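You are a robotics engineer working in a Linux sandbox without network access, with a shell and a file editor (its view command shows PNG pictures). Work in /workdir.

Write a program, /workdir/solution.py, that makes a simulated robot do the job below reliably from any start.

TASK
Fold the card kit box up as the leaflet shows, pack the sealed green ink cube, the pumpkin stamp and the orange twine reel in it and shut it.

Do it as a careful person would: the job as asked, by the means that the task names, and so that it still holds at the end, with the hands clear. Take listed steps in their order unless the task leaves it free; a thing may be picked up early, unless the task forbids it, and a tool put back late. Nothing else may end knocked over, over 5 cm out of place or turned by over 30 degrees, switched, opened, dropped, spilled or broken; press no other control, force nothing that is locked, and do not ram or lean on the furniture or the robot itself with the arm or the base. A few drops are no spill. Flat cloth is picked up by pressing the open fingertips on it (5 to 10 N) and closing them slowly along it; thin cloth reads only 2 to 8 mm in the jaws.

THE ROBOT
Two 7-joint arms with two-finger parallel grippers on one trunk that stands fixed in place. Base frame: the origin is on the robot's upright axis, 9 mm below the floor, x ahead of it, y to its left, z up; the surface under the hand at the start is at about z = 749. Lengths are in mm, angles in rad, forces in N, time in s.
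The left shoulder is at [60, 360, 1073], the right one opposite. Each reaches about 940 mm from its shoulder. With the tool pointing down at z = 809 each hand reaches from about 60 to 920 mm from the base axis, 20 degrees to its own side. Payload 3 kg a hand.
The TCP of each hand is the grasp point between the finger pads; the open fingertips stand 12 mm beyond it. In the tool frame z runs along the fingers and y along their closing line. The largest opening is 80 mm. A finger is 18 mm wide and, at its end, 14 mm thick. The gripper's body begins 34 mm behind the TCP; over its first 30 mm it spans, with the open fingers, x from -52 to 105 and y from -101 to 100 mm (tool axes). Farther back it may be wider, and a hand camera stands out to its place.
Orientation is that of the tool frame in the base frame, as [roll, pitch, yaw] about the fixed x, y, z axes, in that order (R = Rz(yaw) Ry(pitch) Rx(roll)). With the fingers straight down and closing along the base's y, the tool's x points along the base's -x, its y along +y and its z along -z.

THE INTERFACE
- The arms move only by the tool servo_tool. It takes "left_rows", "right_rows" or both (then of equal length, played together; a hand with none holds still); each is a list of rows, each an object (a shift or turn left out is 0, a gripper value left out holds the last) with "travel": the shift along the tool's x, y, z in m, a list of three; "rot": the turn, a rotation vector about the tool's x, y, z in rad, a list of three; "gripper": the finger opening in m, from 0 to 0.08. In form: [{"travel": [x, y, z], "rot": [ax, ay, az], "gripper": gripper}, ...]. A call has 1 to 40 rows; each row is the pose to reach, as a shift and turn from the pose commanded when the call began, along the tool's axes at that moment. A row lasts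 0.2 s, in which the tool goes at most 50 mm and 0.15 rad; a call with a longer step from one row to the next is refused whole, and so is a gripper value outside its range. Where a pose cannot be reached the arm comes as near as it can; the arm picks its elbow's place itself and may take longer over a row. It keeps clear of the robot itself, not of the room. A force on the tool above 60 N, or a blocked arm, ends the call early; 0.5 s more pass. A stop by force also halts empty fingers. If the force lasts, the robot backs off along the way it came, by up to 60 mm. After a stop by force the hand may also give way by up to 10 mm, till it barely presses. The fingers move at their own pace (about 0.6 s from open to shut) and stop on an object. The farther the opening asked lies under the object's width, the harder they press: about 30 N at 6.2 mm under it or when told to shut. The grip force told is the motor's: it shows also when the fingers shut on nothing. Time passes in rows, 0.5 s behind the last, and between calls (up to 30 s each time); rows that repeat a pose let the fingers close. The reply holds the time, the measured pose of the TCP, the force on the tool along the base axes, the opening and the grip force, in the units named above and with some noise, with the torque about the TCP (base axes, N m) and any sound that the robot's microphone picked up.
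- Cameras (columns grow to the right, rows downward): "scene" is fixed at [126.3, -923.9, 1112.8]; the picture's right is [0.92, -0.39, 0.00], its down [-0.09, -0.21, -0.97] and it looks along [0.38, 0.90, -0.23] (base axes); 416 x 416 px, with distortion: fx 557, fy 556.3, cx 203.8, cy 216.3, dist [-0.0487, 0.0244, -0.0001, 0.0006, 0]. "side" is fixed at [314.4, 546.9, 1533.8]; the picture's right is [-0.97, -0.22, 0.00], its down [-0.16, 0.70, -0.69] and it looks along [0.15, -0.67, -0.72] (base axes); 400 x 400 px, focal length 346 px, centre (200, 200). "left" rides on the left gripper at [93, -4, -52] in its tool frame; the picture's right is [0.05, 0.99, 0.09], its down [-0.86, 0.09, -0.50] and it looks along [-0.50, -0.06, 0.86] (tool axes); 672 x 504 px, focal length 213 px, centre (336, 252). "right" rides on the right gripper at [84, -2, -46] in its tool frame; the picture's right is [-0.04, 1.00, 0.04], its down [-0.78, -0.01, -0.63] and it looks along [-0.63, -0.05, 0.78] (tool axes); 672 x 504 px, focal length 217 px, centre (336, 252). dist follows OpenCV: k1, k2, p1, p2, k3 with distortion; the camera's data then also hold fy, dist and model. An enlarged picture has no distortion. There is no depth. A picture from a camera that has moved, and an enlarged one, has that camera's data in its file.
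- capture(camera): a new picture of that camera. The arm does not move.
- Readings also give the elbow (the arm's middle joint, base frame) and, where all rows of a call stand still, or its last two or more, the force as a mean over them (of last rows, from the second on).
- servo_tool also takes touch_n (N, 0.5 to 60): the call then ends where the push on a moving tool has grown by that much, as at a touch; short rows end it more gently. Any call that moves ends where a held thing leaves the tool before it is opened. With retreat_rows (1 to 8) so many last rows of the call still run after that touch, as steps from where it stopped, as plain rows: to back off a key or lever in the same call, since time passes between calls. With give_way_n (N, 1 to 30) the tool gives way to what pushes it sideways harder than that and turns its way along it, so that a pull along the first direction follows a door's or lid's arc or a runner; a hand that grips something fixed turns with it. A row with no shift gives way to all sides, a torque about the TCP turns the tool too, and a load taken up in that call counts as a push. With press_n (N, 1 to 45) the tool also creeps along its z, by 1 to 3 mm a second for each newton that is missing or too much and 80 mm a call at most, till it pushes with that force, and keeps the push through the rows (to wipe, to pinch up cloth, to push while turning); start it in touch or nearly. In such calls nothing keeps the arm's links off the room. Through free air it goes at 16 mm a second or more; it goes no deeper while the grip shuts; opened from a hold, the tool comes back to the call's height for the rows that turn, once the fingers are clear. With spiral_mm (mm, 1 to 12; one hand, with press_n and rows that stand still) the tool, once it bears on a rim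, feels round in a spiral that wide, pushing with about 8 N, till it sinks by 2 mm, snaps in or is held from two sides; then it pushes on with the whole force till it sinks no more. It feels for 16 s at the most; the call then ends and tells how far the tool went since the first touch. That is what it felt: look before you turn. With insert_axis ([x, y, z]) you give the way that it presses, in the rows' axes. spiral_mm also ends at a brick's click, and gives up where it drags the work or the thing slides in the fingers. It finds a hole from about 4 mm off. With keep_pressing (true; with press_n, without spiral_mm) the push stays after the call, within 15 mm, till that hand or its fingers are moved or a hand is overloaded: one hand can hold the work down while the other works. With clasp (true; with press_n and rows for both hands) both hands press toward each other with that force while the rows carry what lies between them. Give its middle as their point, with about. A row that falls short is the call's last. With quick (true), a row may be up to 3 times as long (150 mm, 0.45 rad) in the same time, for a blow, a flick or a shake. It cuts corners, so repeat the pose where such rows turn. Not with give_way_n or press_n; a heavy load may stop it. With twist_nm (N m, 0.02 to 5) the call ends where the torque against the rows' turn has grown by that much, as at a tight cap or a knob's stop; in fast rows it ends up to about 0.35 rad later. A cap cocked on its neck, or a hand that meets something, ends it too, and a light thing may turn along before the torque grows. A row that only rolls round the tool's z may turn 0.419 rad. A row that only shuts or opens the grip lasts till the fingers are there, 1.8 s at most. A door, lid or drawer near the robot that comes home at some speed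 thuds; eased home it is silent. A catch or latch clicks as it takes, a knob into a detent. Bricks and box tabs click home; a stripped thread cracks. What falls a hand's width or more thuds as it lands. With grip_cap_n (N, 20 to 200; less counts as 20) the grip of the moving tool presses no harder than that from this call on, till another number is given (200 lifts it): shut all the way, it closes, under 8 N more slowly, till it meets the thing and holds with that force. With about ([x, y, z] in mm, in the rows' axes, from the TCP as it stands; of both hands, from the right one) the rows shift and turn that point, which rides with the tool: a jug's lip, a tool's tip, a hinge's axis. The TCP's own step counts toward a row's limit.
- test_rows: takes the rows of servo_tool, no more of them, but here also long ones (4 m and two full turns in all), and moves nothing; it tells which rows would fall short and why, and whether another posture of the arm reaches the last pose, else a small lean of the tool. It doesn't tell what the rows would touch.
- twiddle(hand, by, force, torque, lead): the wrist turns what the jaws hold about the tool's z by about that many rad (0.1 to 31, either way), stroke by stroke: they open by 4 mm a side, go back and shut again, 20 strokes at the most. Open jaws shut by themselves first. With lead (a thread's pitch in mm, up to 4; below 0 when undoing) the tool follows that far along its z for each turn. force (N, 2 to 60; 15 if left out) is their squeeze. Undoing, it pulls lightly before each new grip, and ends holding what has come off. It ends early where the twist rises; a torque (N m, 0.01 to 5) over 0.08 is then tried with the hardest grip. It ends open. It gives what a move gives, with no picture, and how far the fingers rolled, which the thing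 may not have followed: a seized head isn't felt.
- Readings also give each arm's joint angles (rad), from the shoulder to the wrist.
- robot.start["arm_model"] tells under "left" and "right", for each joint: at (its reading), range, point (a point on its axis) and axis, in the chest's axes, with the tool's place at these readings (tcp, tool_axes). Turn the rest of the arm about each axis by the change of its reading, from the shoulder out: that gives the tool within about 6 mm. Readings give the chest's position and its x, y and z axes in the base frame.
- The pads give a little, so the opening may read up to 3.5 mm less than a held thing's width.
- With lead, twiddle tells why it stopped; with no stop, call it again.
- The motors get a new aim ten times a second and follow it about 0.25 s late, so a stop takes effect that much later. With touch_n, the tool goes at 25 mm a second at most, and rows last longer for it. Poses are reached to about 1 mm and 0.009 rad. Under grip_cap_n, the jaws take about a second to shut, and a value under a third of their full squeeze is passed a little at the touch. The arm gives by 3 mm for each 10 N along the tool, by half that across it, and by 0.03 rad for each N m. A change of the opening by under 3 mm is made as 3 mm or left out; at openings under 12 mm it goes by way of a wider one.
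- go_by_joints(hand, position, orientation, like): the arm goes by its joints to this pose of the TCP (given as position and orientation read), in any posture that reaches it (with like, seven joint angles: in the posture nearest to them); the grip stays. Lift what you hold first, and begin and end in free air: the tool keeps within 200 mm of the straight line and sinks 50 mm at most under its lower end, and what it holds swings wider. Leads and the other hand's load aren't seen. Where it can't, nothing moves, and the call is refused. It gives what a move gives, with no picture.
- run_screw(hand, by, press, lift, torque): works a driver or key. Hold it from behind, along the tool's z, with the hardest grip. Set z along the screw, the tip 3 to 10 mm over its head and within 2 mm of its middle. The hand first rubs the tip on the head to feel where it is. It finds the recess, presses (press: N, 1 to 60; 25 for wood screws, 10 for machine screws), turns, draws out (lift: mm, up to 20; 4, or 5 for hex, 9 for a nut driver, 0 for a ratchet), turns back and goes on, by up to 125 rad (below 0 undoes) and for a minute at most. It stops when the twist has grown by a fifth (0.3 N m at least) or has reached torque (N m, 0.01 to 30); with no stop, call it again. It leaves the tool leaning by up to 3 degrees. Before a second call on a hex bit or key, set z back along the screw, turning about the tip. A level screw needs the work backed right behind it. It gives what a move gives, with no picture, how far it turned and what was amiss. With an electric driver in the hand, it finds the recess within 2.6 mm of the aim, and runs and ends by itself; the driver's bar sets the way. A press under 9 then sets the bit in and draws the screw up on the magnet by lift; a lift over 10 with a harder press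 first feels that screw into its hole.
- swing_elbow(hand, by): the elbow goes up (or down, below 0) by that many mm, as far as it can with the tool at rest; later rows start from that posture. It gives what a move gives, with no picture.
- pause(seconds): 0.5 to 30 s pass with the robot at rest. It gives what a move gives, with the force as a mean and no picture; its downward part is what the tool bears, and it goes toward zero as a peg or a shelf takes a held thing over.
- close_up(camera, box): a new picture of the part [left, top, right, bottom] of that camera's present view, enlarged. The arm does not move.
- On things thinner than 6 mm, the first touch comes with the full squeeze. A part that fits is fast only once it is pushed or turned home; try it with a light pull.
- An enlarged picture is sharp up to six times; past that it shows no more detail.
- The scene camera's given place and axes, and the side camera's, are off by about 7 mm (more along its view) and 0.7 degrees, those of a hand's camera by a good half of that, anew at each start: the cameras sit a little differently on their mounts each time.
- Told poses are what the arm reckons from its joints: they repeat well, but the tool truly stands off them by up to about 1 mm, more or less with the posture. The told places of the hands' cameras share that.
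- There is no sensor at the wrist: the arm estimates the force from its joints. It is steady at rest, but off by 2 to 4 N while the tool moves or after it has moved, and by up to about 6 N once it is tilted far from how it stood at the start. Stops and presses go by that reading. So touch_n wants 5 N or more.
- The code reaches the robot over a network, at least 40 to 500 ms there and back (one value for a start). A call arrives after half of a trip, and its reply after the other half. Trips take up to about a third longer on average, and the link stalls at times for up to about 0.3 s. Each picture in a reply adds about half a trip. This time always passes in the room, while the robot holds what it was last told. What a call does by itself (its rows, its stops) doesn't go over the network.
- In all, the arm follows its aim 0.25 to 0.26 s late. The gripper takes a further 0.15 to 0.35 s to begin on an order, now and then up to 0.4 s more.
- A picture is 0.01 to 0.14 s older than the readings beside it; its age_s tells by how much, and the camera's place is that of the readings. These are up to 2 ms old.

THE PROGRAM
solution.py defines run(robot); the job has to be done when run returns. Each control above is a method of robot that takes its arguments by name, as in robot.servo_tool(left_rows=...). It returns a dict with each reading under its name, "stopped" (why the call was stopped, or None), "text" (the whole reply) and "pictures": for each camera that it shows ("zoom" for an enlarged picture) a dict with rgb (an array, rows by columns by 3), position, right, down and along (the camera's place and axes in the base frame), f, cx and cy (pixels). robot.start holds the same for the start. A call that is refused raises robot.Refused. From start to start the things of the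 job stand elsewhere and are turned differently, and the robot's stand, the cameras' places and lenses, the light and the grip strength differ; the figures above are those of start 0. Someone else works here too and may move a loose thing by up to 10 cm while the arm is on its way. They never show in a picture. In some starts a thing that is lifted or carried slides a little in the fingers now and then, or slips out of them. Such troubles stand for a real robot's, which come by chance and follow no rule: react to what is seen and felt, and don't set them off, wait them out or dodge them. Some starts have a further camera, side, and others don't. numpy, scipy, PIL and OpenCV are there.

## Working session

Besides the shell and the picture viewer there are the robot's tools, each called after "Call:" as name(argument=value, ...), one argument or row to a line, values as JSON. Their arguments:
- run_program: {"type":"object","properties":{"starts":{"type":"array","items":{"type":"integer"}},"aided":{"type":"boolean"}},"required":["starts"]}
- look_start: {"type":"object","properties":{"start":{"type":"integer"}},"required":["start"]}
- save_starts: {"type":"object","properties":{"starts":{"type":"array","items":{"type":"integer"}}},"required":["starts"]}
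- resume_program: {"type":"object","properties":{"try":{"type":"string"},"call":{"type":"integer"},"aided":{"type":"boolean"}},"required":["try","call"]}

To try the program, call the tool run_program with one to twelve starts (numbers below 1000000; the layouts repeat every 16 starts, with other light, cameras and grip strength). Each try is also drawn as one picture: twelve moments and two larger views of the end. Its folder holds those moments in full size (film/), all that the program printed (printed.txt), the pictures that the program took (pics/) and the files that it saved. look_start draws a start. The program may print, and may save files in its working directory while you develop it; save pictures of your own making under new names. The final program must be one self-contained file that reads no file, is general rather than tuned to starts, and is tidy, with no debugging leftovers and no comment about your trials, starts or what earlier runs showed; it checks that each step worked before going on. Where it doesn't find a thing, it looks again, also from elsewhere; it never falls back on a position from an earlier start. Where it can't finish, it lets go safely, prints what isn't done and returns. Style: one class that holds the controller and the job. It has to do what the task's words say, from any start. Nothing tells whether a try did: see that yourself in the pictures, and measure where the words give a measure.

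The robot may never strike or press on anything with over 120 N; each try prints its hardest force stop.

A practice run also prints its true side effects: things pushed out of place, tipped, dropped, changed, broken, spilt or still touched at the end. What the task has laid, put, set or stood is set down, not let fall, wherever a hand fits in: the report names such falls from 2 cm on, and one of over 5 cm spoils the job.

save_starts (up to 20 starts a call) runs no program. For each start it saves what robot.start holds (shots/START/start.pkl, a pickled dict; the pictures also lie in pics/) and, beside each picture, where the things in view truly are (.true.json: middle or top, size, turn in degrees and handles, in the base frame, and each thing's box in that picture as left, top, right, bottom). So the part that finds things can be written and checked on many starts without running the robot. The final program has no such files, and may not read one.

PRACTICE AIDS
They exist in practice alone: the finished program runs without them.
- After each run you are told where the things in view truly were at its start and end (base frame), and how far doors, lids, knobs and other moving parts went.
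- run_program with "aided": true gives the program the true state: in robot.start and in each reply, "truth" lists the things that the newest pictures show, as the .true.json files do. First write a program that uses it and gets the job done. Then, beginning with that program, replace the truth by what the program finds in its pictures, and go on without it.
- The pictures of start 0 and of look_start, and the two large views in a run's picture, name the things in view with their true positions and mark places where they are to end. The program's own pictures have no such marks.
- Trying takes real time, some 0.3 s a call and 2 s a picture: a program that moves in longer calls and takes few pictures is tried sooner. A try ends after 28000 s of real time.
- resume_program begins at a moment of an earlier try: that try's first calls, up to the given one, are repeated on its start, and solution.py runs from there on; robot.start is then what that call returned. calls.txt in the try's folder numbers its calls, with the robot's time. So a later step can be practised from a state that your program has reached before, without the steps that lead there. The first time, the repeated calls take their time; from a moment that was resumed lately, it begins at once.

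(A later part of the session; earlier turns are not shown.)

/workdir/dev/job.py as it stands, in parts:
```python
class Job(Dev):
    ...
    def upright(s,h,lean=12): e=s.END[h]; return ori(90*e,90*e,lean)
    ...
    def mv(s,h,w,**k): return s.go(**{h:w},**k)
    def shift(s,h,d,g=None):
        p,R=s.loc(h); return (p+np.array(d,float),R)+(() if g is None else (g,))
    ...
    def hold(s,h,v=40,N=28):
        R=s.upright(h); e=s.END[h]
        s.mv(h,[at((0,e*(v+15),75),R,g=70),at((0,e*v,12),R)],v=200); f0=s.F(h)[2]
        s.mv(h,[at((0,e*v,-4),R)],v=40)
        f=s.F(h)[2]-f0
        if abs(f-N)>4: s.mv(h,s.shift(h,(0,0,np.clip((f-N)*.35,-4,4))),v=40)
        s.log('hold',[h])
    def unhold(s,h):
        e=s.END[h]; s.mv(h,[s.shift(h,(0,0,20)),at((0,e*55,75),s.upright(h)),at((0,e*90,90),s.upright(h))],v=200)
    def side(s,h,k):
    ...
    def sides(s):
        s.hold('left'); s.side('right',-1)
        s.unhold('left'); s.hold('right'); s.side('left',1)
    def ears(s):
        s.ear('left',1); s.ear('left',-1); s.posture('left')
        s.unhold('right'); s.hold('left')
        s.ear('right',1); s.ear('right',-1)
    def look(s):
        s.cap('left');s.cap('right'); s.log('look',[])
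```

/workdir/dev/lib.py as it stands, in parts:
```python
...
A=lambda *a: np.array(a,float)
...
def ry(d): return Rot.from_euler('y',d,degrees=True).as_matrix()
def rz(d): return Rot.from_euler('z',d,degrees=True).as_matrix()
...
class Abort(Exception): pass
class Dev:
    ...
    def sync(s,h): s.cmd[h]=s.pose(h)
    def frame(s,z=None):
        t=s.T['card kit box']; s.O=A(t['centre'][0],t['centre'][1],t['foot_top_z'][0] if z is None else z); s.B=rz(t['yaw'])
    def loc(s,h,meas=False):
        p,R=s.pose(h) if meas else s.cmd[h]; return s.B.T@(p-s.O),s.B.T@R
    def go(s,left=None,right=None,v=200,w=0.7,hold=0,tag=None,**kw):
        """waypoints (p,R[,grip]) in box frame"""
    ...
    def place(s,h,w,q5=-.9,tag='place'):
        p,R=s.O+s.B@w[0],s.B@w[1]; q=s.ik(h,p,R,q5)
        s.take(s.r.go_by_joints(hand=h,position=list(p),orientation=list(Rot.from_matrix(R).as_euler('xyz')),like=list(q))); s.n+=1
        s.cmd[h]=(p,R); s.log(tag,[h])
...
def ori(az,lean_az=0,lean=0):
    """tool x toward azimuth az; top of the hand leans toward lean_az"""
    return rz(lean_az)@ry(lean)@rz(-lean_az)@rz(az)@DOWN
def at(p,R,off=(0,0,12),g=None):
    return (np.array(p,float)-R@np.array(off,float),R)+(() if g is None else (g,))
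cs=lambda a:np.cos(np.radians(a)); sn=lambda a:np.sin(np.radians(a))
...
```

Call:
resume_program(
  try="024_start1",
  call=20,
  aided=true,
)

```text
start 1: the program ran to its end; ended at 80 s after 24 calls; force stops 1, the hardest at 65 N; side effects: kit box is still touched; picture: runs/025_start1/film.png
truly, at the start (base frame, mm): card kit box middle [438.0, 200.0, 737.0], turned 0.0 degrees; sealed green ink cube middle [403.0, -104.0, 750.0], turned -125.0 degrees; card kit box inside top [438.0, 202.0, 738.0], turned 0.0 degrees; pumpkin stamp middle [492.0, -105.0, 751.0], turned 155.0 degrees; orange twine reel middle [568.0, -84.0, 752.0], turned -177.0 degrees; card kit box right side middle [535.0, 199.0, 737.0], turned to 0.0 degrees (shut 90.0, open 0.0); card kit box right back ear middle [535.0, 286.0, 737.0], turned to 0.0 degrees (shut 90.0, open 0.0); card kit box right front ear middle [535.0, 111.0, 737.0], turned to -0.0 degrees (shut 90.0, open 0.0); kit box leaflet middle [839.0, 225.0, 868.0], turned -72.0 degrees; kit goods tray middle [489.0, -88.0, 741.0], turned -98.0 degrees; card kit box back wall middle [438.0, 287.0, 737.0], turned to -0.0 degrees (shut 90.0, open 0.0); card kit box front wall middle [438.0, 113.0, 737.0], turned to -0.0 degrees (shut 90.0, open 0.0); card kit box right lid wing middle [526.0, 371.0, 737.0], turned to 0.0 degrees (shut 90.0, open 0.0); card kit box wall top middle [438.0, 89.0, 737.0], turned to -0.0 degrees (shut 90.0, open 0.0); card kit box inner wall middle [437.0, 65.0, 737.0], turned to 0.0 degrees (shut 90.0, open 0.0); card kit box lid middle [439.0, 369.0, 737.0], turned to -0.0 degrees (shut 90.0, open 0.0)
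truly, at the end (base frame, mm): card kit box middle [523.0, 204.0, 737.0], turned 4.0 degrees; sealed green ink cube middle [403.0, -104.0, 750.0], turned -125.0 degrees; card kit box inside top [523.0, 206.0, 738.0], turned 4.0 degrees; pumpkin stamp middle [492.0, -105.0, 751.0], turned 155.0 degrees; orange twine reel middle [568.0, -84.0, 752.0], turned -177.0 degrees; card kit box back wall middle [517.0, 291.0, 737.0], turned to 0.0 degrees (shut 90.0, open 0.0); card kit box left back ear middle [447.0, 275.0, 765.0], turned to 58.7 degrees (shut 90.0, open 0.0); card kit box front wall middle [528.0, 117.0, 737.0], turned to 0.2 degrees (shut 90.0, open 0.0); card kit box wall top middle [530.0, 93.0, 737.0], turned to 0.0 degrees (shut 90.0, open 0.0); card kit box left side middle [435.0, 198.0, 754.0], turned to 55.3 degrees (shut 90.0, open 0.0); card kit box right side middle [620.0, 210.0, 737.0], turned to 0.4 degrees (shut 90.0, open 0.0); card kit box right back ear middle [614.0, 296.0, 737.0], turned to 0.1 degrees (shut 90.0, open 0.0); card kit box inner wall middle [531.0, 70.0, 737.0], turned to 0.0 degrees (shut 90.0, open 0.0); card kit box left front ear middle [440.0, 110.0, 754.0], turned to 0.0 degrees (shut 90.0, open 0.0); card kit box lid middle [512.0, 373.0, 737.0], turned to -0.0 degrees (shut 90.0, open 0.0); card kit box right front ear middle [625.0, 121.0, 737.0], turned to 0.0 degrees (shut 90.0, open 0.0)
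truly, parts that move: card kit box right side turns from 90 (shut) to 0 (open) degrees: 0 at the start, 0 to 12 on the way, 0.4 at the end; card kit box right back ear turns from 90 (shut) to 0 (open) degrees: 0 at the start, 0 to 0.1 on the way, 0.1 at the end; card kit box right front ear turns from 90 (shut) to 0 (open) degrees: -0 at the start, -0 to -0 on the way, 0 at the end; card kit box back wall turns from 90 (shut) to 0 (open) degrees: -0 at the start, -0 to -0 on the way, 0 at the end; card kit box front wall turns from 90 (shut) to 0 (open) degrees: -0 at the start, -0 to 0.2 on the way, 0.2 at the end; card kit box right lid wing turns from 90 (shut) to 0 (open) degrees: 0 at the start, 0 to 0 on the way, 0 at the end; card kit box wall top turns from 90 (shut) to 0 (open) degrees: -0 at the start, -0 to -0 on the way, 0 at the end; card kit box inner wall turns from 90 (shut) to 0 (open) degrees: 0 at the start, 0 to 0 on the way, 0 at the end
2 look: | Ls=55 Lbe=0 box[526, 203, 737],2,0
6 hold: r[ 1.9 -41.8 16.9] e[1.9 0.7 13.1] F[-5.1 -6. 24.6] g70.6 w-0.9 | box[526, 205, 737],2,0
8 pre: l[83.2 43.6 13.9] e[5.6 -1.4 -0. ] F[15.7 1.2 19. ] g71.8 w-1.1 rot3 | 
9 p1: l[75.7 47.6 23.8] e[3.5 2.6 -9.2] F[16.3 4.8 -3.8] g71.8 w-1.0 | Rs=12 box[522, 205, 737],3,0
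10 rest: l[84.6 44.3 14.4] e[-4.5 -0.7 -0.5] F[-18.1 4.8 28.4] g67.9 w-1.1 rot2 | Rs=0 box[522, 206, 737],3,0
11 p2: l[36.4 44.7 30.7] e[-2.6 -0.3 -9.9] F[1.4 -0.2 -1.6] g49.9 w-1.0 | Rs=0 Ls=55 fw=0 box[520, 205, 737],5,0
12 rel: l[75.8 45. 72.9] e[-2.2 -0. -10.7] F[0.3 -0.4 0.1] g49.9 w-0.9 | 
15 ear: l[46.1 65.6 31.4] e[-2.9 0. -10.4] F[-1. 0.9 -1.1] g0.0 w-1.1 | 
16 rel: l[37.9 107.3 75.8] e[-2.1 0.3 -11. ] F[-0.4 0.4 -0.7] g0.0 w-1.0 | 
19 ear: l[-50.2 66.3 31.4] e[-1.2 0.7 -10.4] F[-1.3 1.6 -0.5] g0.0 w-1.2 | Ls=58 Lbe=110 box[523, 204, 737],3,0
20 rel: l[-41.4 107.9 75.2] e[-1.4 0.8 -11.6] F[-1.2 0.8 -1.1] g0.0 w-1.0 | Ls=55 Lbe=59
  ! ['stopped in row 4 (left hand): the force on the tool passed its limit at 65 N (the readings are from after the stop); the commanded pose is now the measured one']
22 ABORT: l[-1. 42.9 16.9] e[-1. 0.4 -6.8] F[-0.6 0.5 2.4] g69.8 w-1.1 el[283.0, 531.9, 1239.1] q[-0.88, 0.86, 0.87, 2.34, -1.14, 0.45, -0.65] r[ 1.2 -92.4 101.3] e[1.2 0.1 -0.4] F[-0.3 -2.7 -0.9] g70.6 w-0.9 el[350.1, -317.0, 1217.0] q[-0.08, 0.95, 0.94, 1.81, -0.87, 0.73, -0.36] | Rbe=0 Lbe=59 box[523, 204, 737],4,0
24 look: |
```

```bash
cd /workdir
python3 - <<'E'
s=open('dev/job.py').read()
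s+='''    def free(s,up=None):
        s.look(); s.frame(735.3)
        for h in('left','right'):
            if s.loc(h)[0][2]<40 and up is None: s.mv(h,s.shift(h,(0,0,45)))
            s.sync(h); s.place(h,s.loc(h))
        s.frame(735.3)
'''
open('dev/job.py','w').write(s)
E
cat > dev/run.py <<'E'
def main(d):
    d.free()
    d.unhold('left'); d.hold('right'); d.side('left',1)
    d.ears()
    d.look()
E
sh dev/mk
```

```text
(no output)
```

Call:
resume_program(
  try="024_start1",
  call=20,
  aided=true,
)

```text
start 1: the program ran to its end; ended at 104 s after 36 calls; force stops 0; side effects: kit box is still touched; picture: runs/026_start1/film.png
truly, at the start (base frame, mm): card kit box middle [438.0, 200.0, 737.0], turned 0.0 degrees; sealed green ink cube middle [403.0, -104.0, 750.0], turned -125.0 degrees; card kit box inside top [438.0, 202.0, 738.0], turned 0.0 degrees; pumpkin stamp middle [492.0, -105.0, 751.0], turned 155.0 degrees; orange twine reel middle [568.0, -84.0, 752.0], turned -177.0 degrees; card kit box right side middle [535.0, 199.0, 737.0], turned to 0.0 degrees (shut 90.0, open 0.0); card kit box right back ear middle [535.0, 286.0, 737.0], turned to 0.0 degrees (shut 90.0, open 0.0); card kit box right front ear middle [535.0, 111.0, 737.0], turned to -0.0 degrees (shut 90.0, open 0.0); kit box leaflet middle [839.0, 225.0, 868.0], turned -72.0 degrees; kit goods tray middle [489.0, -88.0, 741.0], turned -98.0 degrees; card kit box back wall middle [438.0, 287.0, 737.0], turned to -0.0 degrees (shut 90.0, open 0.0); card kit box front wall middle [438.0, 113.0, 737.0], turned to -0.0 degrees (shut 90.0, open 0.0); card kit box right lid wing middle [526.0, 371.0, 737.0], turned to 0.0 degrees (shut 90.0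, open 0.0); card kit box wall top middle [438.0, 89.0, 737.0], turned to -0.0 degrees (shut 90.0, open 0.0); card kit box inner wall middle [437.0, 65.0, 737.0], turned to 0.0 degrees (shut 90.0, open 0.0); card kit box lid middle [439.0, 369.0, 737.0], turned to -0.0 degrees (shut 90.0, open 0.0)
truly, at the end (base frame, mm): card kit box middle [525.0, 205.0, 737.0], turned 2.0 degrees; sealed green ink cube middle [403.0, -104.0, 750.0], turned -125.0 degrees; card kit box inside top [525.0, 207.0, 738.0], turned 2.0 degrees; pumpkin stamp middle [492.0, -105.0, 751.0], turned 155.0 degrees; orange twine reel middle [568.0, -84.0, 752.0], turned -177.0 degrees; card kit box back wall middle [522.0, 292.0, 737.0], turned to 0.0 degrees (shut 90.0, open 0.0); card kit box left front ear middle [457.0, 126.0, 766.0], turned to 58.1 degrees (shut 90.0, open 0.0); card kit box right back ear middle [592.0, 281.0, 765.0], turned to 62.3 degrees (shut 90.0, open 0.0); card kit box left back ear middle [451.0, 278.0, 765.0], turned to 60.1 degrees (shut 90.0, open 0.0); card kit box wall top middle [529.0, 94.0, 737.0], turned to 0.0 degrees (shut 90.0, open 0.0); card kit box right side middle [612.0, 208.0, 755.0], turned to 59.2 degrees (shut 90.0, open 0.0); card kit box front wall middle [528.0, 118.0, 737.0], turned to 0.0 degrees (shut 90.0, open 0.0); card kit box inner wall middle [529.0, 70.0, 737.0], turned to 0.0 degrees (shut 90.0, open 0.0); card kit box left side middle [437.0, 202.0, 754.0], turned to 55.4 degrees (shut 90.0, open 0.0); card kit box right front ear middle [596.0, 130.0, 766.0], turned to 57.9 degrees (shut 90.0, open 0.0); card kit box lid middle [520.0, 374.0, 737.0], turned to -0.0 degrees (shut 90.0, open 0.0)
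truly, parts that move: card kit box right side turns from 90 (shut) to 0 (open) degrees: 0 at the start, 0 to 110 on the way, 59.2 at the end; card kit box right back ear turns from 90 (shut) to 0 (open) degrees: 0 at the start, 0 to 115.8 on the way, 62.3 at the end; card kit box right front ear turns from 90 (shut) to 0 (open) degrees: -0 at the start, -0 to 108.8 on the way, 57.9 at the end; card kit box back wall turns from 90 (shut) to 0 (open) degrees: -0 at the start, -0 to -0 on the way, 0 at the end; card kit box front wall turns from 90 (shut) to 0 (open) degrees: -0 at the start, -0 to -0 on the way, 0 at the end; card kit box right lid wing turns from 90 (shut) to 0 (open) degrees: 0 at the start, 0 to 0 on the way, 0 at the end; card kit box wall top turns from 90 (shut) to 0 (open) degrees: -0 at the start, -0 to -0 on the way, 0 at the end; card kit box inner wall turns from 90 (shut) to 0 (open) degrees: 0 at the start, 0 to 0 on the way, 0 at the end
2 look: | Ls=55 Lbe=0 box[526, 203, 737],2,0
4 place: l[-1.3 44.6 50.5] e[-0.1 0.4 0. ] F[-0.4 -0.7 -2.1] g69.8 w-0.9 | box[525, 204, 737],2,0
5 place: r[-120.1 -42.7 81.8] e[0.3 -0.3 -0.1] F[-0.5 -1.1 0.5] g0.0 w-0.9 | 
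9 hold: r[ 0.4 -42.4 16.7] e[0.4 0.1 12.2] F[-5.1 -7.9 24.4] g70.6 w-0.9 | 
11 pre: l[81.5 46.6 15.5] e[3.9 1.6 1.6] F[10.7 1.9 1.3] g71.4 w-0.9 | 
12 p1: l[76.2 47.6 34.3] e[4. 2.6 1.3] F[10.3 2.8 0. ] g71.4 w-0.9 | Rs=28 box[524, 205, 737],2,0
13 rest: l[88.2 44.7 16. ] e[-0.8 -0.3 1.1] F[-0.1 -1. 1.1] g69.8 w-0.9 | Rs=9
14 p2: l[41.5 44.9 42.4] e[2.5 -0.1 1.8] F[10.6 -1.9 2. ] g51.1 w-0.9 | Rs=110 box[524, 206, 737],3,0
15 rel: l[77.3 45.2 83.6] e[-0.7 0.2 -0. ] F[-0.8 0.2 -0.9] g49.9 w-0.8 | Rs=59
18 ear: l[48.6 65.5 42.3] e[-0.4 -0. 0.5] F[-1.9 1.5 -0.4] g0.0 w-0.9 | Rs=65 Rbe=116 box[524, 206, 737],2,0
19 rel: l[39.1 106.8 86.8] e[-0.9 -0.3 -0. ] F[1.5 -0.7 -2.4] g0.0 w-0.8 | Rs=59 Rbe=62
22 ear: l[-49.5 66.3 42. ] e[-0.5 0.7 0.2] F[-0. 1.9 0.6] g0.0 w-1.0 | Ls=63 Rbe=62 Lbe=112 box[525, 206, 737],2,0
23 rel: l[-39.2 106.8 86.6] e[0.8 -0.3 -0.2] F[0.8 0.7 0.1] g0.0 w-0.8 | Ls=55 Lbe=60
26 hold: l[1.2 42.1 16.5] e[1.2 -0.4 8.8] F[-5.2 2.8 26. ] g69.8 w-0.9 | Rs=59 box[524, 205, 737],2,0
29 ear: r[48.4 -65.7 41.6] e[-0.6 -0.1 -0.2] F[-0.4 -3. -0.2] g0.0 w-0.8 | Rs=68 Rfe=109 box[525, 205, 737],2,0
30 rel: r[ 40. -107.4 87.2] e[-0. -0.3 0.4] F[-0.2 -1.2 -0.7] g0.0 w-0.8 | Rs=59 Rfe=58
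33 ear: r[-48.4 -65.9 41.6] e[0.6 -0.3 -0.2] F[0.9 -2.4 -0.7] g0.0 w-0.9 | Ls=63 Lfe=107
34 rel: r[-40. -107.1 85.9] e[0. 0. -0.9] F[0.5 -2. -0.4] g0.0 w-0.9 | Ls=55 Lfe=58
36 look: |
```

```bash
cd /workdir
python3 - <<'E'
s=open('dev/job.py').read()
s+='''    def hold_far(s):
        R=s.upright('left'); P=lambda u,z: at((u-40,34,z),R,g=80)
        s.go(left=[P(108,70),P(108,24)],v=200)
        s.go(left=[P(77,24),P(77,12)],v=80)
        s.go(left=[P(76,-4)],v=40,tag='hold far')
    def front(s):
        h='right'; R=ori(270)
        P=lambda d,z,R=R: at((0,d-66.5,z),R,(-8.75,0,12),0)
        arc=lambda r,aa,R=R:[P(-r*cs(a),r*sn(a),R) for a in aa]
        s.mv(h,[P(-95,75),P(-95,8)],v=200)
        s.mv(h,[P(-93,-.5),P(-82.5,-.5)],v=30,tag='pre')
        s.mv(h,arc(82.5,(6,)),v=16,tag='p0')
        s.mv(h,arc(82,(14,24)),v=30,tag='p1')
        s.mv(h,[P(-92,20),P(-93,.5)],v=100,tag='rest')
        s.mv(h,[P(-84,.5)]+arc(79,(15,))+arc(73,(30,45,60),s.upright(h)),v=60,tag='p2')
        R=rz(-22)@ry(-24)@s.upright(h)
        P=lambda u,d,z: at((u,d-66.5,z),R,(-8.75,-47,12),80)
        s.mv(h,[P(-15,-33,64),P(-35,-30,66)],v=60,hold=3,tag='tilt')
        s.mv(h,[P(-35,-10,70)],v=60,tag='up')
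        s.mv(h,[P(-4,-10,70)],v=60,tag='side in'); s.look()
        for d,z in((3,70),(15,66),(27,58),(34,48)): s.mv(h,[P(-4,d,z)],v=40,tag='roll')
'''
open('dev/job.py','w').write(s)
E
cat > dev/run.py <<'E'
def main(d):
    d.free()
    d.hold_far(); d.front()
    d.look()
E
sh dev/mk; tail -3 runs/026_start1/calls.txt
python3 - <<'E'
import sys; sys.path.insert(0,'dev')
from lib import *
R=rz(-22)@ry(-24)@ori(270,270,12)
p,_,_=at((-4,-76.5,70),R,(-8.75,-47,12),80)
for n,o in(('near pad',(-8.75,40,12)),('',(8.75,40,12)),('far',(-8.75,-40,12)),('',(-8.75,-54,12)),('body near',(-20,100,-34)),('',(20,100,-34)),('body far',(-20,-100,-34)),('block',(-52,0,-63)),('cam',(105,15,-35))): print(n,p+R@o)
E
```

```text
54 103.2 s servo_tool
55 103.5 s capture
56 103.9 s capture
near pad [-77.7 -46.7  34.6]
 [-82.7 -63.2  31.3]
far [ -9.9 -74.1  67.2]
 [  1.9 -78.9  72.8]
body near [-145.8  -17.6   53.5]
 [-157.3  -55.2   45.9]
body far [ 23.6 -86.1 134.8]
block [-64.9 -23.1 126.1]
cam [-110.3 -164.1   65.2]
```

```bash
cd /workdir && python3 - <<'E'
s=open('dev/job.py').read()
a=s.index("        R=rz(-22)@ry(-24)")
s=s[:a]+'''        P=s.span
        s.mv(h,[P(-90,-33,64),P(-108,-30,66)],v=60,hold=3,tag='tilt')
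        s.mv(h,[P(-108,-12,70)],v=60,tag='up')
        s.mv(h,[P(-77,-12,70)],v=60,tag='side in'); s.look()
        for w in((3,70,-15,24),(15,66,-8,22),(27,58,0,17),(34,48,0,11)): s.mv(h,[P(-77,*w)],v=40,tag='roll')
    def span(s,u,d,z,az=-22,tilt=24):
        R=rz(az)@ry(-tilt)@s.upright('right',16)
        p=at((0,d-66.5,z),R,(-8.75,-42,12))[0]; p[0]=u-(R@A(-8.75,40,12))[0]
        return p,R,80
'''
open('dev/job.py','w').write(s)
E
sh dev/mk
```

```text
(no output)
```

Call:
resume_program(
  try="026_start1",
  call=54,
  aided=true,
)

```text
start 1: the program ran to its end; ended at 136 s after 25 calls; force stops 0; side effects: kit box is still touched; kit box left front ear is still touched; picture: runs/027_start1/film.png
truly, at the start (base frame, mm): card kit box middle [438.0, 200.0, 737.0], turned 0.0 degrees; sealed green ink cube middle [403.0, -104.0, 750.0], turned -125.0 degrees; card kit box inside top [438.0, 202.0, 738.0], turned 0.0 degrees; pumpkin stamp middle [492.0, -105.0, 751.0], turned 155.0 degrees; orange twine reel middle [568.0, -84.0, 752.0], turned -177.0 degrees; card kit box right side middle [535.0, 199.0, 737.0], turned to 0.0 degrees (shut 90.0, open 0.0); card kit box right back ear middle [535.0, 286.0, 737.0], turned to 0.0 degrees (shut 90.0, open 0.0); card kit box right front ear middle [535.0, 111.0, 737.0], turned to -0.0 degrees (shut 90.0, open 0.0); kit box leaflet middle [839.0, 225.0, 868.0], turned -72.0 degrees; kit goods tray middle [489.0, -88.0, 741.0], turned -98.0 degrees; card kit box back wall middle [438.0, 287.0, 737.0], turned to -0.0 degrees (shut 90.0, open 0.0); card kit box front wall middle [438.0, 113.0, 737.0], turned to -0.0 degrees (shut 90.0, open 0.0); card kit box right lid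 wing middle [526.0, 371.0, 737.0], turned to 0.0 degrees (shut 90.0, open 0.0); card kit box wall top middle [438.0, 89.0, 737.0], turned to -0.0 degrees (shut 90.0, open 0.0); card kit box inner wall middle [437.0, 65.0, 737.0], turned to 0.0 degrees (shut 90.0, open 0.0); card kit box lid middle [439.0, 369.0, 737.0], turned to -0.0 degrees (shut 90.0, open 0.0)
truly, at the end (base frame, mm): card kit box middle [506.0, 214.0, 737.0], turned -2.0 degrees; sealed green ink cube middle [403.0, -104.0, 750.0], turned -125.0 degrees; card kit box inside top [506.0, 215.0, 738.0], turned -2.0 degrees; pumpkin stamp middle [492.0, -105.0, 751.0], turned 155.0 degrees; orange twine reel middle [568.0, -84.0, 752.0], turned -177.0 degrees; card kit box right back ear middle [578.0, 285.0, 765.0], turned to 62.1 degrees (shut 90.0, open 0.0); card kit box right side middle [593.0, 210.0, 755.0], turned to 59.0 degrees (shut 90.0, open 0.0); card kit box front wall middle [502.0, 126.0, 737.0], turned to 0.4 degrees (shut 90.0, open 0.0); card kit box left front ear middle [433.0, 169.0, 765.0], turned to 126.8 degrees (shut 90.0, open 0.0); card kit box wall top middle [501.0, 103.0, 737.0], turned to 1.6 degrees (shut 90.0, open 0.0); card kit box back wall middle [510.0, 301.0, 737.0], turned to 0.0 degrees (shut 90.0, open 0.0); card kit box inner wall middle [500.0, 81.0, 745.0], turned to 20.2 degrees (shut 90.0, open 0.0); card kit box right front ear middle [571.0, 134.0, 766.0], turned to 57.7 degrees (shut 90.0, open 0.0); card kit box left side middle [418.0, 217.0, 754.0], turned to 55.1 degrees (shut 90.0, open 0.0); card kit box left back ear middle [438.0, 292.0, 765.0], turned to 60.0 degrees (shut 90.0, open 0.0); card kit box right lid wing middle [601.0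, 382.0, 737.0], turned to 0.0 degrees (shut 90.0, open 0.0)
truly, parts that move: card kit box right side turns from 90 (shut) to 0 (open) degrees: 0 at the start, 0 to 110 on the way, 59 at the end; card kit box right back ear turns from 90 (shut) to 0 (open) degrees: 0 at the start, 0 to 115.8 on the way, 62.1 at the end; card kit box right front ear turns from 90 (shut) to 0 (open) degrees: -0 at the start, -0 to 108.8 on the way, 57.7 at the end; card kit box back wall turns from 90 (shut) to 0 (open) degrees: -0 at the start, -0 to 0.1 on the way, 0 at the end; card kit box front wall turns from 90 (shut) to 0 (open) degrees: -0 at the start, -0 to 7.8 on the way, 0.4 at the end; card kit box right lid wing turns from 90 (shut) to 0 (open) degrees: 0 at the start, 0 to 0 on the way, 0 at the end; card kit box wall top turns from 90 (shut) to 0 (open) degrees: -0 at the start, -0 to 14.5 on the way, 1.6 at the end; card kit box inner wall turns from 90 (shut) to 0 (open) degrees: 0 at the start, 0 to 20.3 on the way, 20.2 at the end
2 look: | Rs=59 Ls=55 Rfe=58 Lfe=58 Rbe=62 Lbe=60 box[525, 205, 737],2,0
4 place: l[0.6 41.3 52.1] e[0. 0. -0.2] F[0.8 0.6 -0.8] g69.8 w-0.9 | Rs=59
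5 place: r[-39.7 -107.2 85.1] e[0.1 0.8 -0.6] F[0.3 -1. 0.4] g0.0 w-0.9 | 
8 hold far: l[36.9 35.9 15.5] e[0.9 -0.6 7.8] F[-0.5 2.8 20.9] g80.0 w-0.9 rot1 | Rs=59 Ls=55 Rfe=58 Lfe=58 Lbe=60 box[503, 205, 737],2,0
10 pre: r[ 1.1 -163.6 12.5] e[1.1 -5.9 1. ] F[-3.5 -17.5 6.3] g0.0 w-1.0 | 
11 p0: r[ 1.2 -161.9 19.1] e[1.2 -4.6 -1.5] F[-0. -12.6 -0.3] g0.0 w-1.0 | Lfe=58 fw=2 wt=2 iw=2 box[503, 206, 737],2,0
12 p1: r[ 1.6 -153.7 45.5] e[1.6 -3.5 0.1] F[-0.6 -10.6 2.6] g0.0 w-0.9 | fw=8 wt=14 iw=14
13 rest: r[ -0.7 -167.8 12.5] e[-0.7 0.5 0. ] F[-3. 0.7 4.2] g0.0 w-1.0 | fw=0 wt=-0 iw=0
14 p2: r[ 0. -114.1 72.6] e[0. -0. -0.5] F[0.4 -2.2 0.7] g0.0 w-0.9 | Rs=59 Rfe=58 fw=0 wt=2 iw=20 box[504, 207, 737],3,0
15 tilt: r[-82.1 -91.4 56.8] e[-0.2 0.2 -0.5] F[-0. -0.8 -0.3] g79.6 w-1.6 | Ls=50 Lfe=64 wt=2 iw=20
16 up: r[-81.7 -77.4 60.2] e[0.3 -3.8 -1.1] F[-4.5 -10.4 1.9] g79.6 w-1.5 rot1 | Ls=62 Lfe=87 Rbe=62 fw=0 bw=0 box[502, 211, 737],-1,0
17 side in: r[-57.2 -75.6 61.3] e[-6.2 -1.9 0. ] F[-15.8 -11.9 5.5] g80.0 w-1.5 rot2 | Rs=59 Ls=92 Lfe=95 Rbe=62 bw=0 box[506, 214, 737],-1,0
19 look: | box[507, 214, 737],-1,0
20 roll: r[-53.3 -68.9 61.6] e[-5. -5. 0.3] F[-14.4 -19.5 7.3] g80.0 w-1.5 rot2 | Lfe=95 box[507, 214, 737],-2,0
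21 roll: r[-49.8 -62.6 59.6] e[-4.5 -5.4 0.9] F[-14.4 -20.7 8.6] g80.0 w-1.5 rot2 | Lfe=95 box[508, 215, 737],-2,0
22 roll: r[-41.1 -51.5 54. ] e[0.3 -0.3 -0.4] F[-1. -1.6 0. ] g79.6 w-1.4 | Ls=61 Lfe=115 box[506, 214, 737],-2,0
23 roll: r[-38.9 -44.2 48.7] e[0.6 0. -0.2] F[-0.3 -1.1 1.2] g79.6 w-1.2 | Ls=55 Lfe=127
25 look: | Lfe=127
```

```bash
cd /workdir
python3 - <<'E'
s=open('dev/job.py').read()
a=s.index("        arc=lambda r,aa,R=R:"); b=s.index("        P=s.span")
s=s[:a]+'''        s.mv(h,[P(-96,75),P(-96,8)],v=200)
        s.mv(h,[P(-95,-.5),P(-83.5,-.5)],v=30,tag='pre')
        s.mv(h,[P(-48-35.5*cs(a),35*sn(a)) for a in(10,20,32)],v=16,hold=1,tag='p1')
        s.mv(h,[P(-94,14),P(-95,.5)],v=100,tag='rest')
        s.mv(h,[P(-84.5,1),P(-82.5,14),P(-77,27)],v=30,tag='p2')
        s.mv(h,[P(-63,45,s.upright(h,6)),P(-50,56,s.upright(h,12))],v=60,tag='p3')
        s.mv(h,[P(-35,64,s.upright(h,16))],v=60,tag='p4')
        if s.T['card kit box front wall']['now']<25: raise Abort()
'''+s[b:]
open('dev/job.py','w').write(s)
E
cat > dev/run.py <<'E'
def main(d):
    d.free()
    d.unhold('left'); d.hold('right'); d.hold_far(); d.unhold('right'); d.front()
    d.look()
E
sh dev/mk
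```

```text
(no output)
```

Call:
resume_program(
  try="026_start1",
  call=54,
  aided=true,
)

```text
start 1: the program ran to its end; ended at 124 s after 17 calls; force stops 1, the hardest at 60 N; side effects: kit box is still touched; kit box right side is still touched; picture: runs/028_start1/film.png
truly, at the start (base frame, mm): card kit box middle [438.0, 200.0, 737.0], turned 0.0 degrees; sealed green ink cube middle [403.0, -104.0, 750.0], turned -125.0 degrees; card kit box inside top [438.0, 202.0, 738.0], turned 0.0 degrees; pumpkin stamp middle [492.0, -105.0, 751.0], turned 155.0 degrees; orange twine reel middle [568.0, -84.0, 752.0], turned -177.0 degrees; card kit box right side middle [535.0, 199.0, 737.0], turned to 0.0 degrees (shut 90.0, open 0.0); card kit box right back ear middle [535.0, 286.0, 737.0], turned to 0.0 degrees (shut 90.0, open 0.0); card kit box right front ear middle [535.0, 111.0, 737.0], turned to -0.0 degrees (shut 90.0, open 0.0); kit box leaflet middle [839.0, 225.0, 868.0], turned -72.0 degrees; kit goods tray middle [489.0, -88.0, 741.0], turned -98.0 degrees; card kit box back wall middle [438.0, 287.0, 737.0], turned to -0.0 degrees (shut 90.0, open 0.0); card kit box front wall middle [438.0, 113.0, 737.0], turned to -0.0 degrees (shut 90.0, open 0.0); card kit box right lid wing middle [526.0, 371.0, 737.0], turned to 0.0 degrees (shut 90.0, open 0.0); card kit box wall top middle [438.0, 89.0, 737.0], turned to -0.0 degrees (shut 90.0, open 0.0); card kit box inner wall middle [437.0, 65.0, 737.0], turned to 0.0 degrees (shut 90.0, open 0.0); card kit box lid middle [439.0, 369.0, 737.0], turned to -0.0 degrees (shut 90.0, open 0.0)
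truly, at the end (base frame, mm): card kit box middle [515.0, 206.0, 737.0], turned 2.0 degrees; sealed green ink cube middle [403.0, -104.0, 750.0], turned -125.0 degrees; card kit box inside top [515.0, 208.0, 738.0], turned 2.0 degrees; pumpkin stamp middle [492.0, -105.0, 751.0], turned 155.0 degrees; orange twine reel middle [568.0, -84.0, 752.0], turned -177.0 degrees; card kit box inner wall middle [518.0, 71.0, 737.0], turned to 0.0 degrees (shut 90.0, open 0.0); card kit box right back ear middle [579.0, 282.0, 764.0], turned to 62.3 degrees (shut 90.0, open 0.0); card kit box right side middle [600.0, 208.0, 756.0], turned to 65.3 degrees (shut 90.0, open 0.0); card kit box wall top middle [518.0, 95.0, 737.0], turned to 0.0 degrees (shut 90.0, open 0.0); card kit box back wall middle [512.0, 293.0, 737.0], turned to 0.0 degrees (shut 90.0, open 0.0); card kit box front wall middle [517.0, 119.0, 737.0], turned to 0.0 degrees (shut 90.0, open 0.0); card kit box right front ear middle [582.0, 131.0, 765.0], turned to 57.8 degrees (shut 90.0, open 0.0); card kit box left front ear middle [447.0, 127.0, 766.0], turned to 58.0 degrees (shut 90.0, open 0.0); card kit box left back ear middle [441.0, 279.0, 765.0], turned to 60.1 degrees (shut 90.0, open 0.0); kit goods tray middle [489.0, -88.0, 741.0], turned -98.0 degrees; card kit box left side middle [427.0, 204.0, 754.0], turned to 55.3 degrees (shut 90.0, open 0.0)
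truly, parts that move: card kit box right side turns from 90 (shut) to 0 (open) degrees: 0 at the start, 0 to 90.7 on the way, 65.3 at the end; card kit box right back ear turns from 90 (shut) to 0 (open) degrees: 0 at the start, 0 to 62.3 on the way, 62.3 at the end; card kit box right front ear turns from 90 (shut) to 0 (open) degrees: -0 at the start, -0 to 57.9 on the way, 57.8 at the end; card kit box back wall turns from 90 (shut) to 0 (open) degrees: -0 at the start, -0 to -0 on the way, 0 at the end; card kit box front wall turns from 90 (shut) to 0 (open) degrees: -0 at the start, -0 to -0 on the way, 0 at the end; card kit box right lid wing turns from 90 (shut) to 0 (open) degrees: 0 at the start, 0 to 0 on the way, 0 at the end; card kit box wall top turns from 90 (shut) to 0 (open) degrees: -0 at the start, -0 to -0 on the way, 0 at the end; card kit box inner wall turns from 90 (shut) to 0 (open) degrees: 0 at the start, 0 to 0 on the way, 0 at the end
2 look: | Rs=59 Ls=55 Rfe=58 Lfe=58 Rbe=62 Lbe=60 box[525, 205, 737],2,0
4 place: l[0.8 41.1 52.4] e[0.2 -0.2 0.5] F[0.3 1. -1.9] g69.8 w-0.9 | Rs=59
5 place: r[-39.2 -107.8 84.9] e[0.7 0.3 -0.8] F[-0.1 -1.3 0.4] g0.0 w-0.9 | 
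9 hold: r[ 0.8 -42.4 16.7] e[0.8 0.1 11.8] F[-5.2 -7.8 24.7] g69.8 w-0.9 | Rfe=58 box[525, 206, 737],2,0
12 hold far: l[37.9 36.5 16.2] e[1.9 0. 8.5] F[4.2 -0.1 19.9] g80.0 w-0.9 | Rs=90
  ! ['stopped in row 4 (right hand): the force on the tool passed its limit at 60 N (the readings are from after the stop); the commanded pose is now the measured one']
15 ABORT: l[37.5 36.6 15.8] e[1.5 0.1 8.1] F[-0.6 -0.1 2.9] g80.0 w-0.9 rot1 el[301.0, 502.2, 1242.9] q[-0.74, 0.83, 0.79, 2.24, -0.91, 0.45, -0.8] r[ 1. -167.7 12.4] e[1. -9. 0.9] F[0.3 -1.6 1.8] g0.0 w-1.0 el[357.0, -312.9, 1201.0] q[-0.04, 0.98, 0.77, 1.84, -0.98, 0.76, -0.32] | Rs=65 Ls=55 Lfe=58 box[515, 206, 737],2,0
17 look: | Rs=65
```

```bash
cd /workdir
python3 - <<'E'
s=open('dev/job.py').read()
a=s.index("        s.mv(h,[P(-95,-.5),P(-83.5"); b=s.index("        s.mv(h,[P(-63,45")
s=s[:a]+'''        s.mv(h,[P(-96,-1)],v=30); z=s.loc(h,1)[0][2]-12+.6; print(z)
        s.mv(h,[P(-96,z),P(-90,z),P(-84.5,z+.5)],v=30,tag='pre')
        s.mv(h,[P(-48-36*cs(a),z+35*sn(a)) for a in(10,20,32)],v=16,hold=1,tag='p1')
        s.mv(h,[P(-94,14),P(-95,z+.5)],v=100,tag='rest')
        s.mv(h,[P(-85,z+.5),P(-83,14),P(-77,27)],v=30,tag='p2')
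'''+s[b:]
open('dev/job.py','w').write(s)
E
sh dev/mk
```

```text
(no output)
```

Call:
resume_program(
  try="026_start1",
  call=54,
  aided=true,
)

```text
start 1: the program ran to its end; ended at 136 s after 23 calls; force stops 0; side effects: kit box is still touched; kit box right side is still touched; picture: runs/029_start1/film.png
truly, at the start (base frame, mm): card kit box middle [438.0, 200.0, 737.0], turned 0.0 degrees; sealed green ink cube middle [403.0, -104.0, 750.0], turned -125.0 degrees; card kit box inside top [438.0, 202.0, 738.0], turned 0.0 degrees; pumpkin stamp middle [492.0, -105.0, 751.0], turned 155.0 degrees; orange twine reel middle [568.0, -84.0, 752.0], turned -177.0 degrees; card kit box right side middle [535.0, 199.0, 737.0], turned to 0.0 degrees (shut 90.0, open 0.0); card kit box right back ear middle [535.0, 286.0, 737.0], turned to 0.0 degrees (shut 90.0, open 0.0); card kit box right front ear middle [535.0, 111.0, 737.0], turned to -0.0 degrees (shut 90.0, open 0.0); kit box leaflet middle [839.0, 225.0, 868.0], turned -72.0 degrees; kit goods tray middle [489.0, -88.0, 741.0], turned -98.0 degrees; card kit box back wall middle [438.0, 287.0, 737.0], turned to -0.0 degrees (shut 90.0, open 0.0); card kit box front wall middle [438.0, 113.0, 737.0], turned to -0.0 degrees (shut 90.0, open 0.0); card kit box right lid wing middle [526.0, 371.0, 737.0], turned to 0.0 degrees (shut 90.0, open 0.0); card kit box wall top middle [438.0, 89.0, 737.0], turned to -0.0 degrees (shut 90.0, open 0.0); card kit box inner wall middle [437.0, 65.0, 737.0], turned to 0.0 degrees (shut 90.0, open 0.0); card kit box lid middle [439.0, 369.0, 737.0], turned to -0.0 degrees (shut 90.0, open 0.0)
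truly, at the end (base frame, mm): card kit box middle [524.0, 206.0, 737.0], turned 2.0 degrees; sealed green ink cube middle [403.0, -104.0, 750.0], turned -125.0 degrees; card kit box inside top [524.0, 208.0, 738.0], turned 2.0 degrees; pumpkin stamp middle [492.0, -105.0, 751.0], turned 155.0 degrees; orange twine reel middle [568.0, -84.0, 752.0], turned -177.0 degrees; card kit box right back ear middle [578.0, 282.0, 758.0], turned to 62.3 degrees (shut 90.0, open 0.0); card kit box right side middle [601.0, 209.0, 758.0], turned to 88.9 degrees (shut 90.0, open 0.0); card kit box inner wall middle [529.0, 73.0, 745.0], turned to -1.3 degrees (shut 90.0, open 0.0); card kit box back wall middle [521.0, 293.0, 737.0], turned to 0.0 degrees (shut 90.0, open 0.0); card kit box wall top middle [528.0, 95.0, 738.0], turned to 18.5 degrees (shut 90.0, open 0.0); card kit box front wall middle [527.0, 119.0, 737.0], turned to -0.0 degrees (shut 90.0, open 0.0); card kit box right front ear middle [582.0, 131.0, 758.0], turned to 58.0 degrees (shut 90.0, open 0.0); card kit box left front ear middle [457.0, 127.0, 766.0], turned to 58.1 degrees (shut 90.0, open 0.0); card kit box left back ear middle [450.0, 278.0, 765.0], turned to 60.1 degrees (shut 90.0, open 0.0); card kit box left side middle [436.0, 203.0, 754.0], turned to 55.4 degrees (shut 90.0, open 0.0); card kit box lid middle [518.0, 375.0, 737.0], turned to -0.0 degrees (shut 90.0, open 0.0)
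truly, parts that move: card kit box right side turns from 90 (shut) to 0 (open) degrees: 0 at the start, 0 to 90.6 on the way, 88.9 at the end; card kit box right back ear turns from 90 (shut) to 0 (open) degrees: 0 at the start, 0 to 62.3 on the way, 62.3 at the end; card kit box right front ear turns from 90 (shut) to 0 (open) degrees: -0 at the start, -0 to 58 on the way, 58 at the end; card kit box back wall turns from 90 (shut) to 0 (open) degrees: -0 at the start, -0 to -0 on the way, 0 at the end; card kit box front wall turns from 90 (shut) to 0 (open) degrees: -0 at the start, -0 to 6.2 on the way, -0 at the end; card kit box right lid wing turns from 90 (shut) to 0 (open) degrees: 0 at the start, 0 to 0 on the way, 0 at the end; card kit box wall top turns from 90 (shut) to 0 (open) degrees: -0 at the start, -0 to 18.5 on the way, 18.5 at the end; card kit box inner wall turns from 90 (shut) to 0 (open) degrees: 0 at the start, -1.3 to 12.2 on the way, -1.3 at the end
2 look: | Rs=59 Ls=55 Rfe=58 Lfe=58 Rbe=62 Lbe=60 box[525, 205, 737],2,0
4 place: l[0.8 41.4 52.1] e[0.1 -0. -0.2] F[0.5 0.7 -1. ] g69.8 w-0.9 | Rs=59
5 place: r[-39.2 -107.7 84.8] e[0.6 0.3 -0.9] F[-0. -1.2 0.5] g0.0 w-0.9 | 
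9 hold: r[ 0.3 -42.3 16.8] e[0.3 0.2 12.7] F[-5.2 -6.2 26.1] g69.8 w-0.9 | Rfe=58 box[525, 206, 737],2,0
12 hold far: l[38.1 36.4 16.1] e[2.1 -0.1 8.4] F[3.8 -0.2 18.5] g80.0 w-0.9 | Rs=90
1.1
16 pre: r[ 0.4 -161. 13.7] e[0.4 -1.3 0.1] F[-0.9 -6.7 0.9] g0.0 w-1.0 | Rs=89
17 p1: r[ -0.1 -154.1 30.9] e[-0.1 -0.3 -0.7] F[-1.1 0.1 0.4] g0.0 w-0.9 | fw=1 wt=1 iw=1
18 rest: r[ 0.1 -170.3 13.1] e[0.1 -0.1 -0.5] F[-0.6 -1. -0.4] g0.0 w-1.0 | 
19 p2: r[ 0.2 -155. 38.3] e[0.2 -2.8 -0.7] F[-1.6 -6.8 0.1] g0.0 w-0.9 | Rs=89 Rfe=58 fw=6 wt=14 iw=12
20 p3: r[ -0. -127.5 66.1] e[-0. 0.1 0.2] F[-0.8 0.1 -0.4] g0.0 w-0.9 | Rs=89 Rfe=58 fw=-0 wt=18 iw=-1 box[524, 206, 737],2,0
21 p4: r[ 0.1 -113.1 72.8] e[0.1 0.1 -0.3] F[0.2 -2.1 -0.5] g0.0 w-0.9 | 
23 look: |
```

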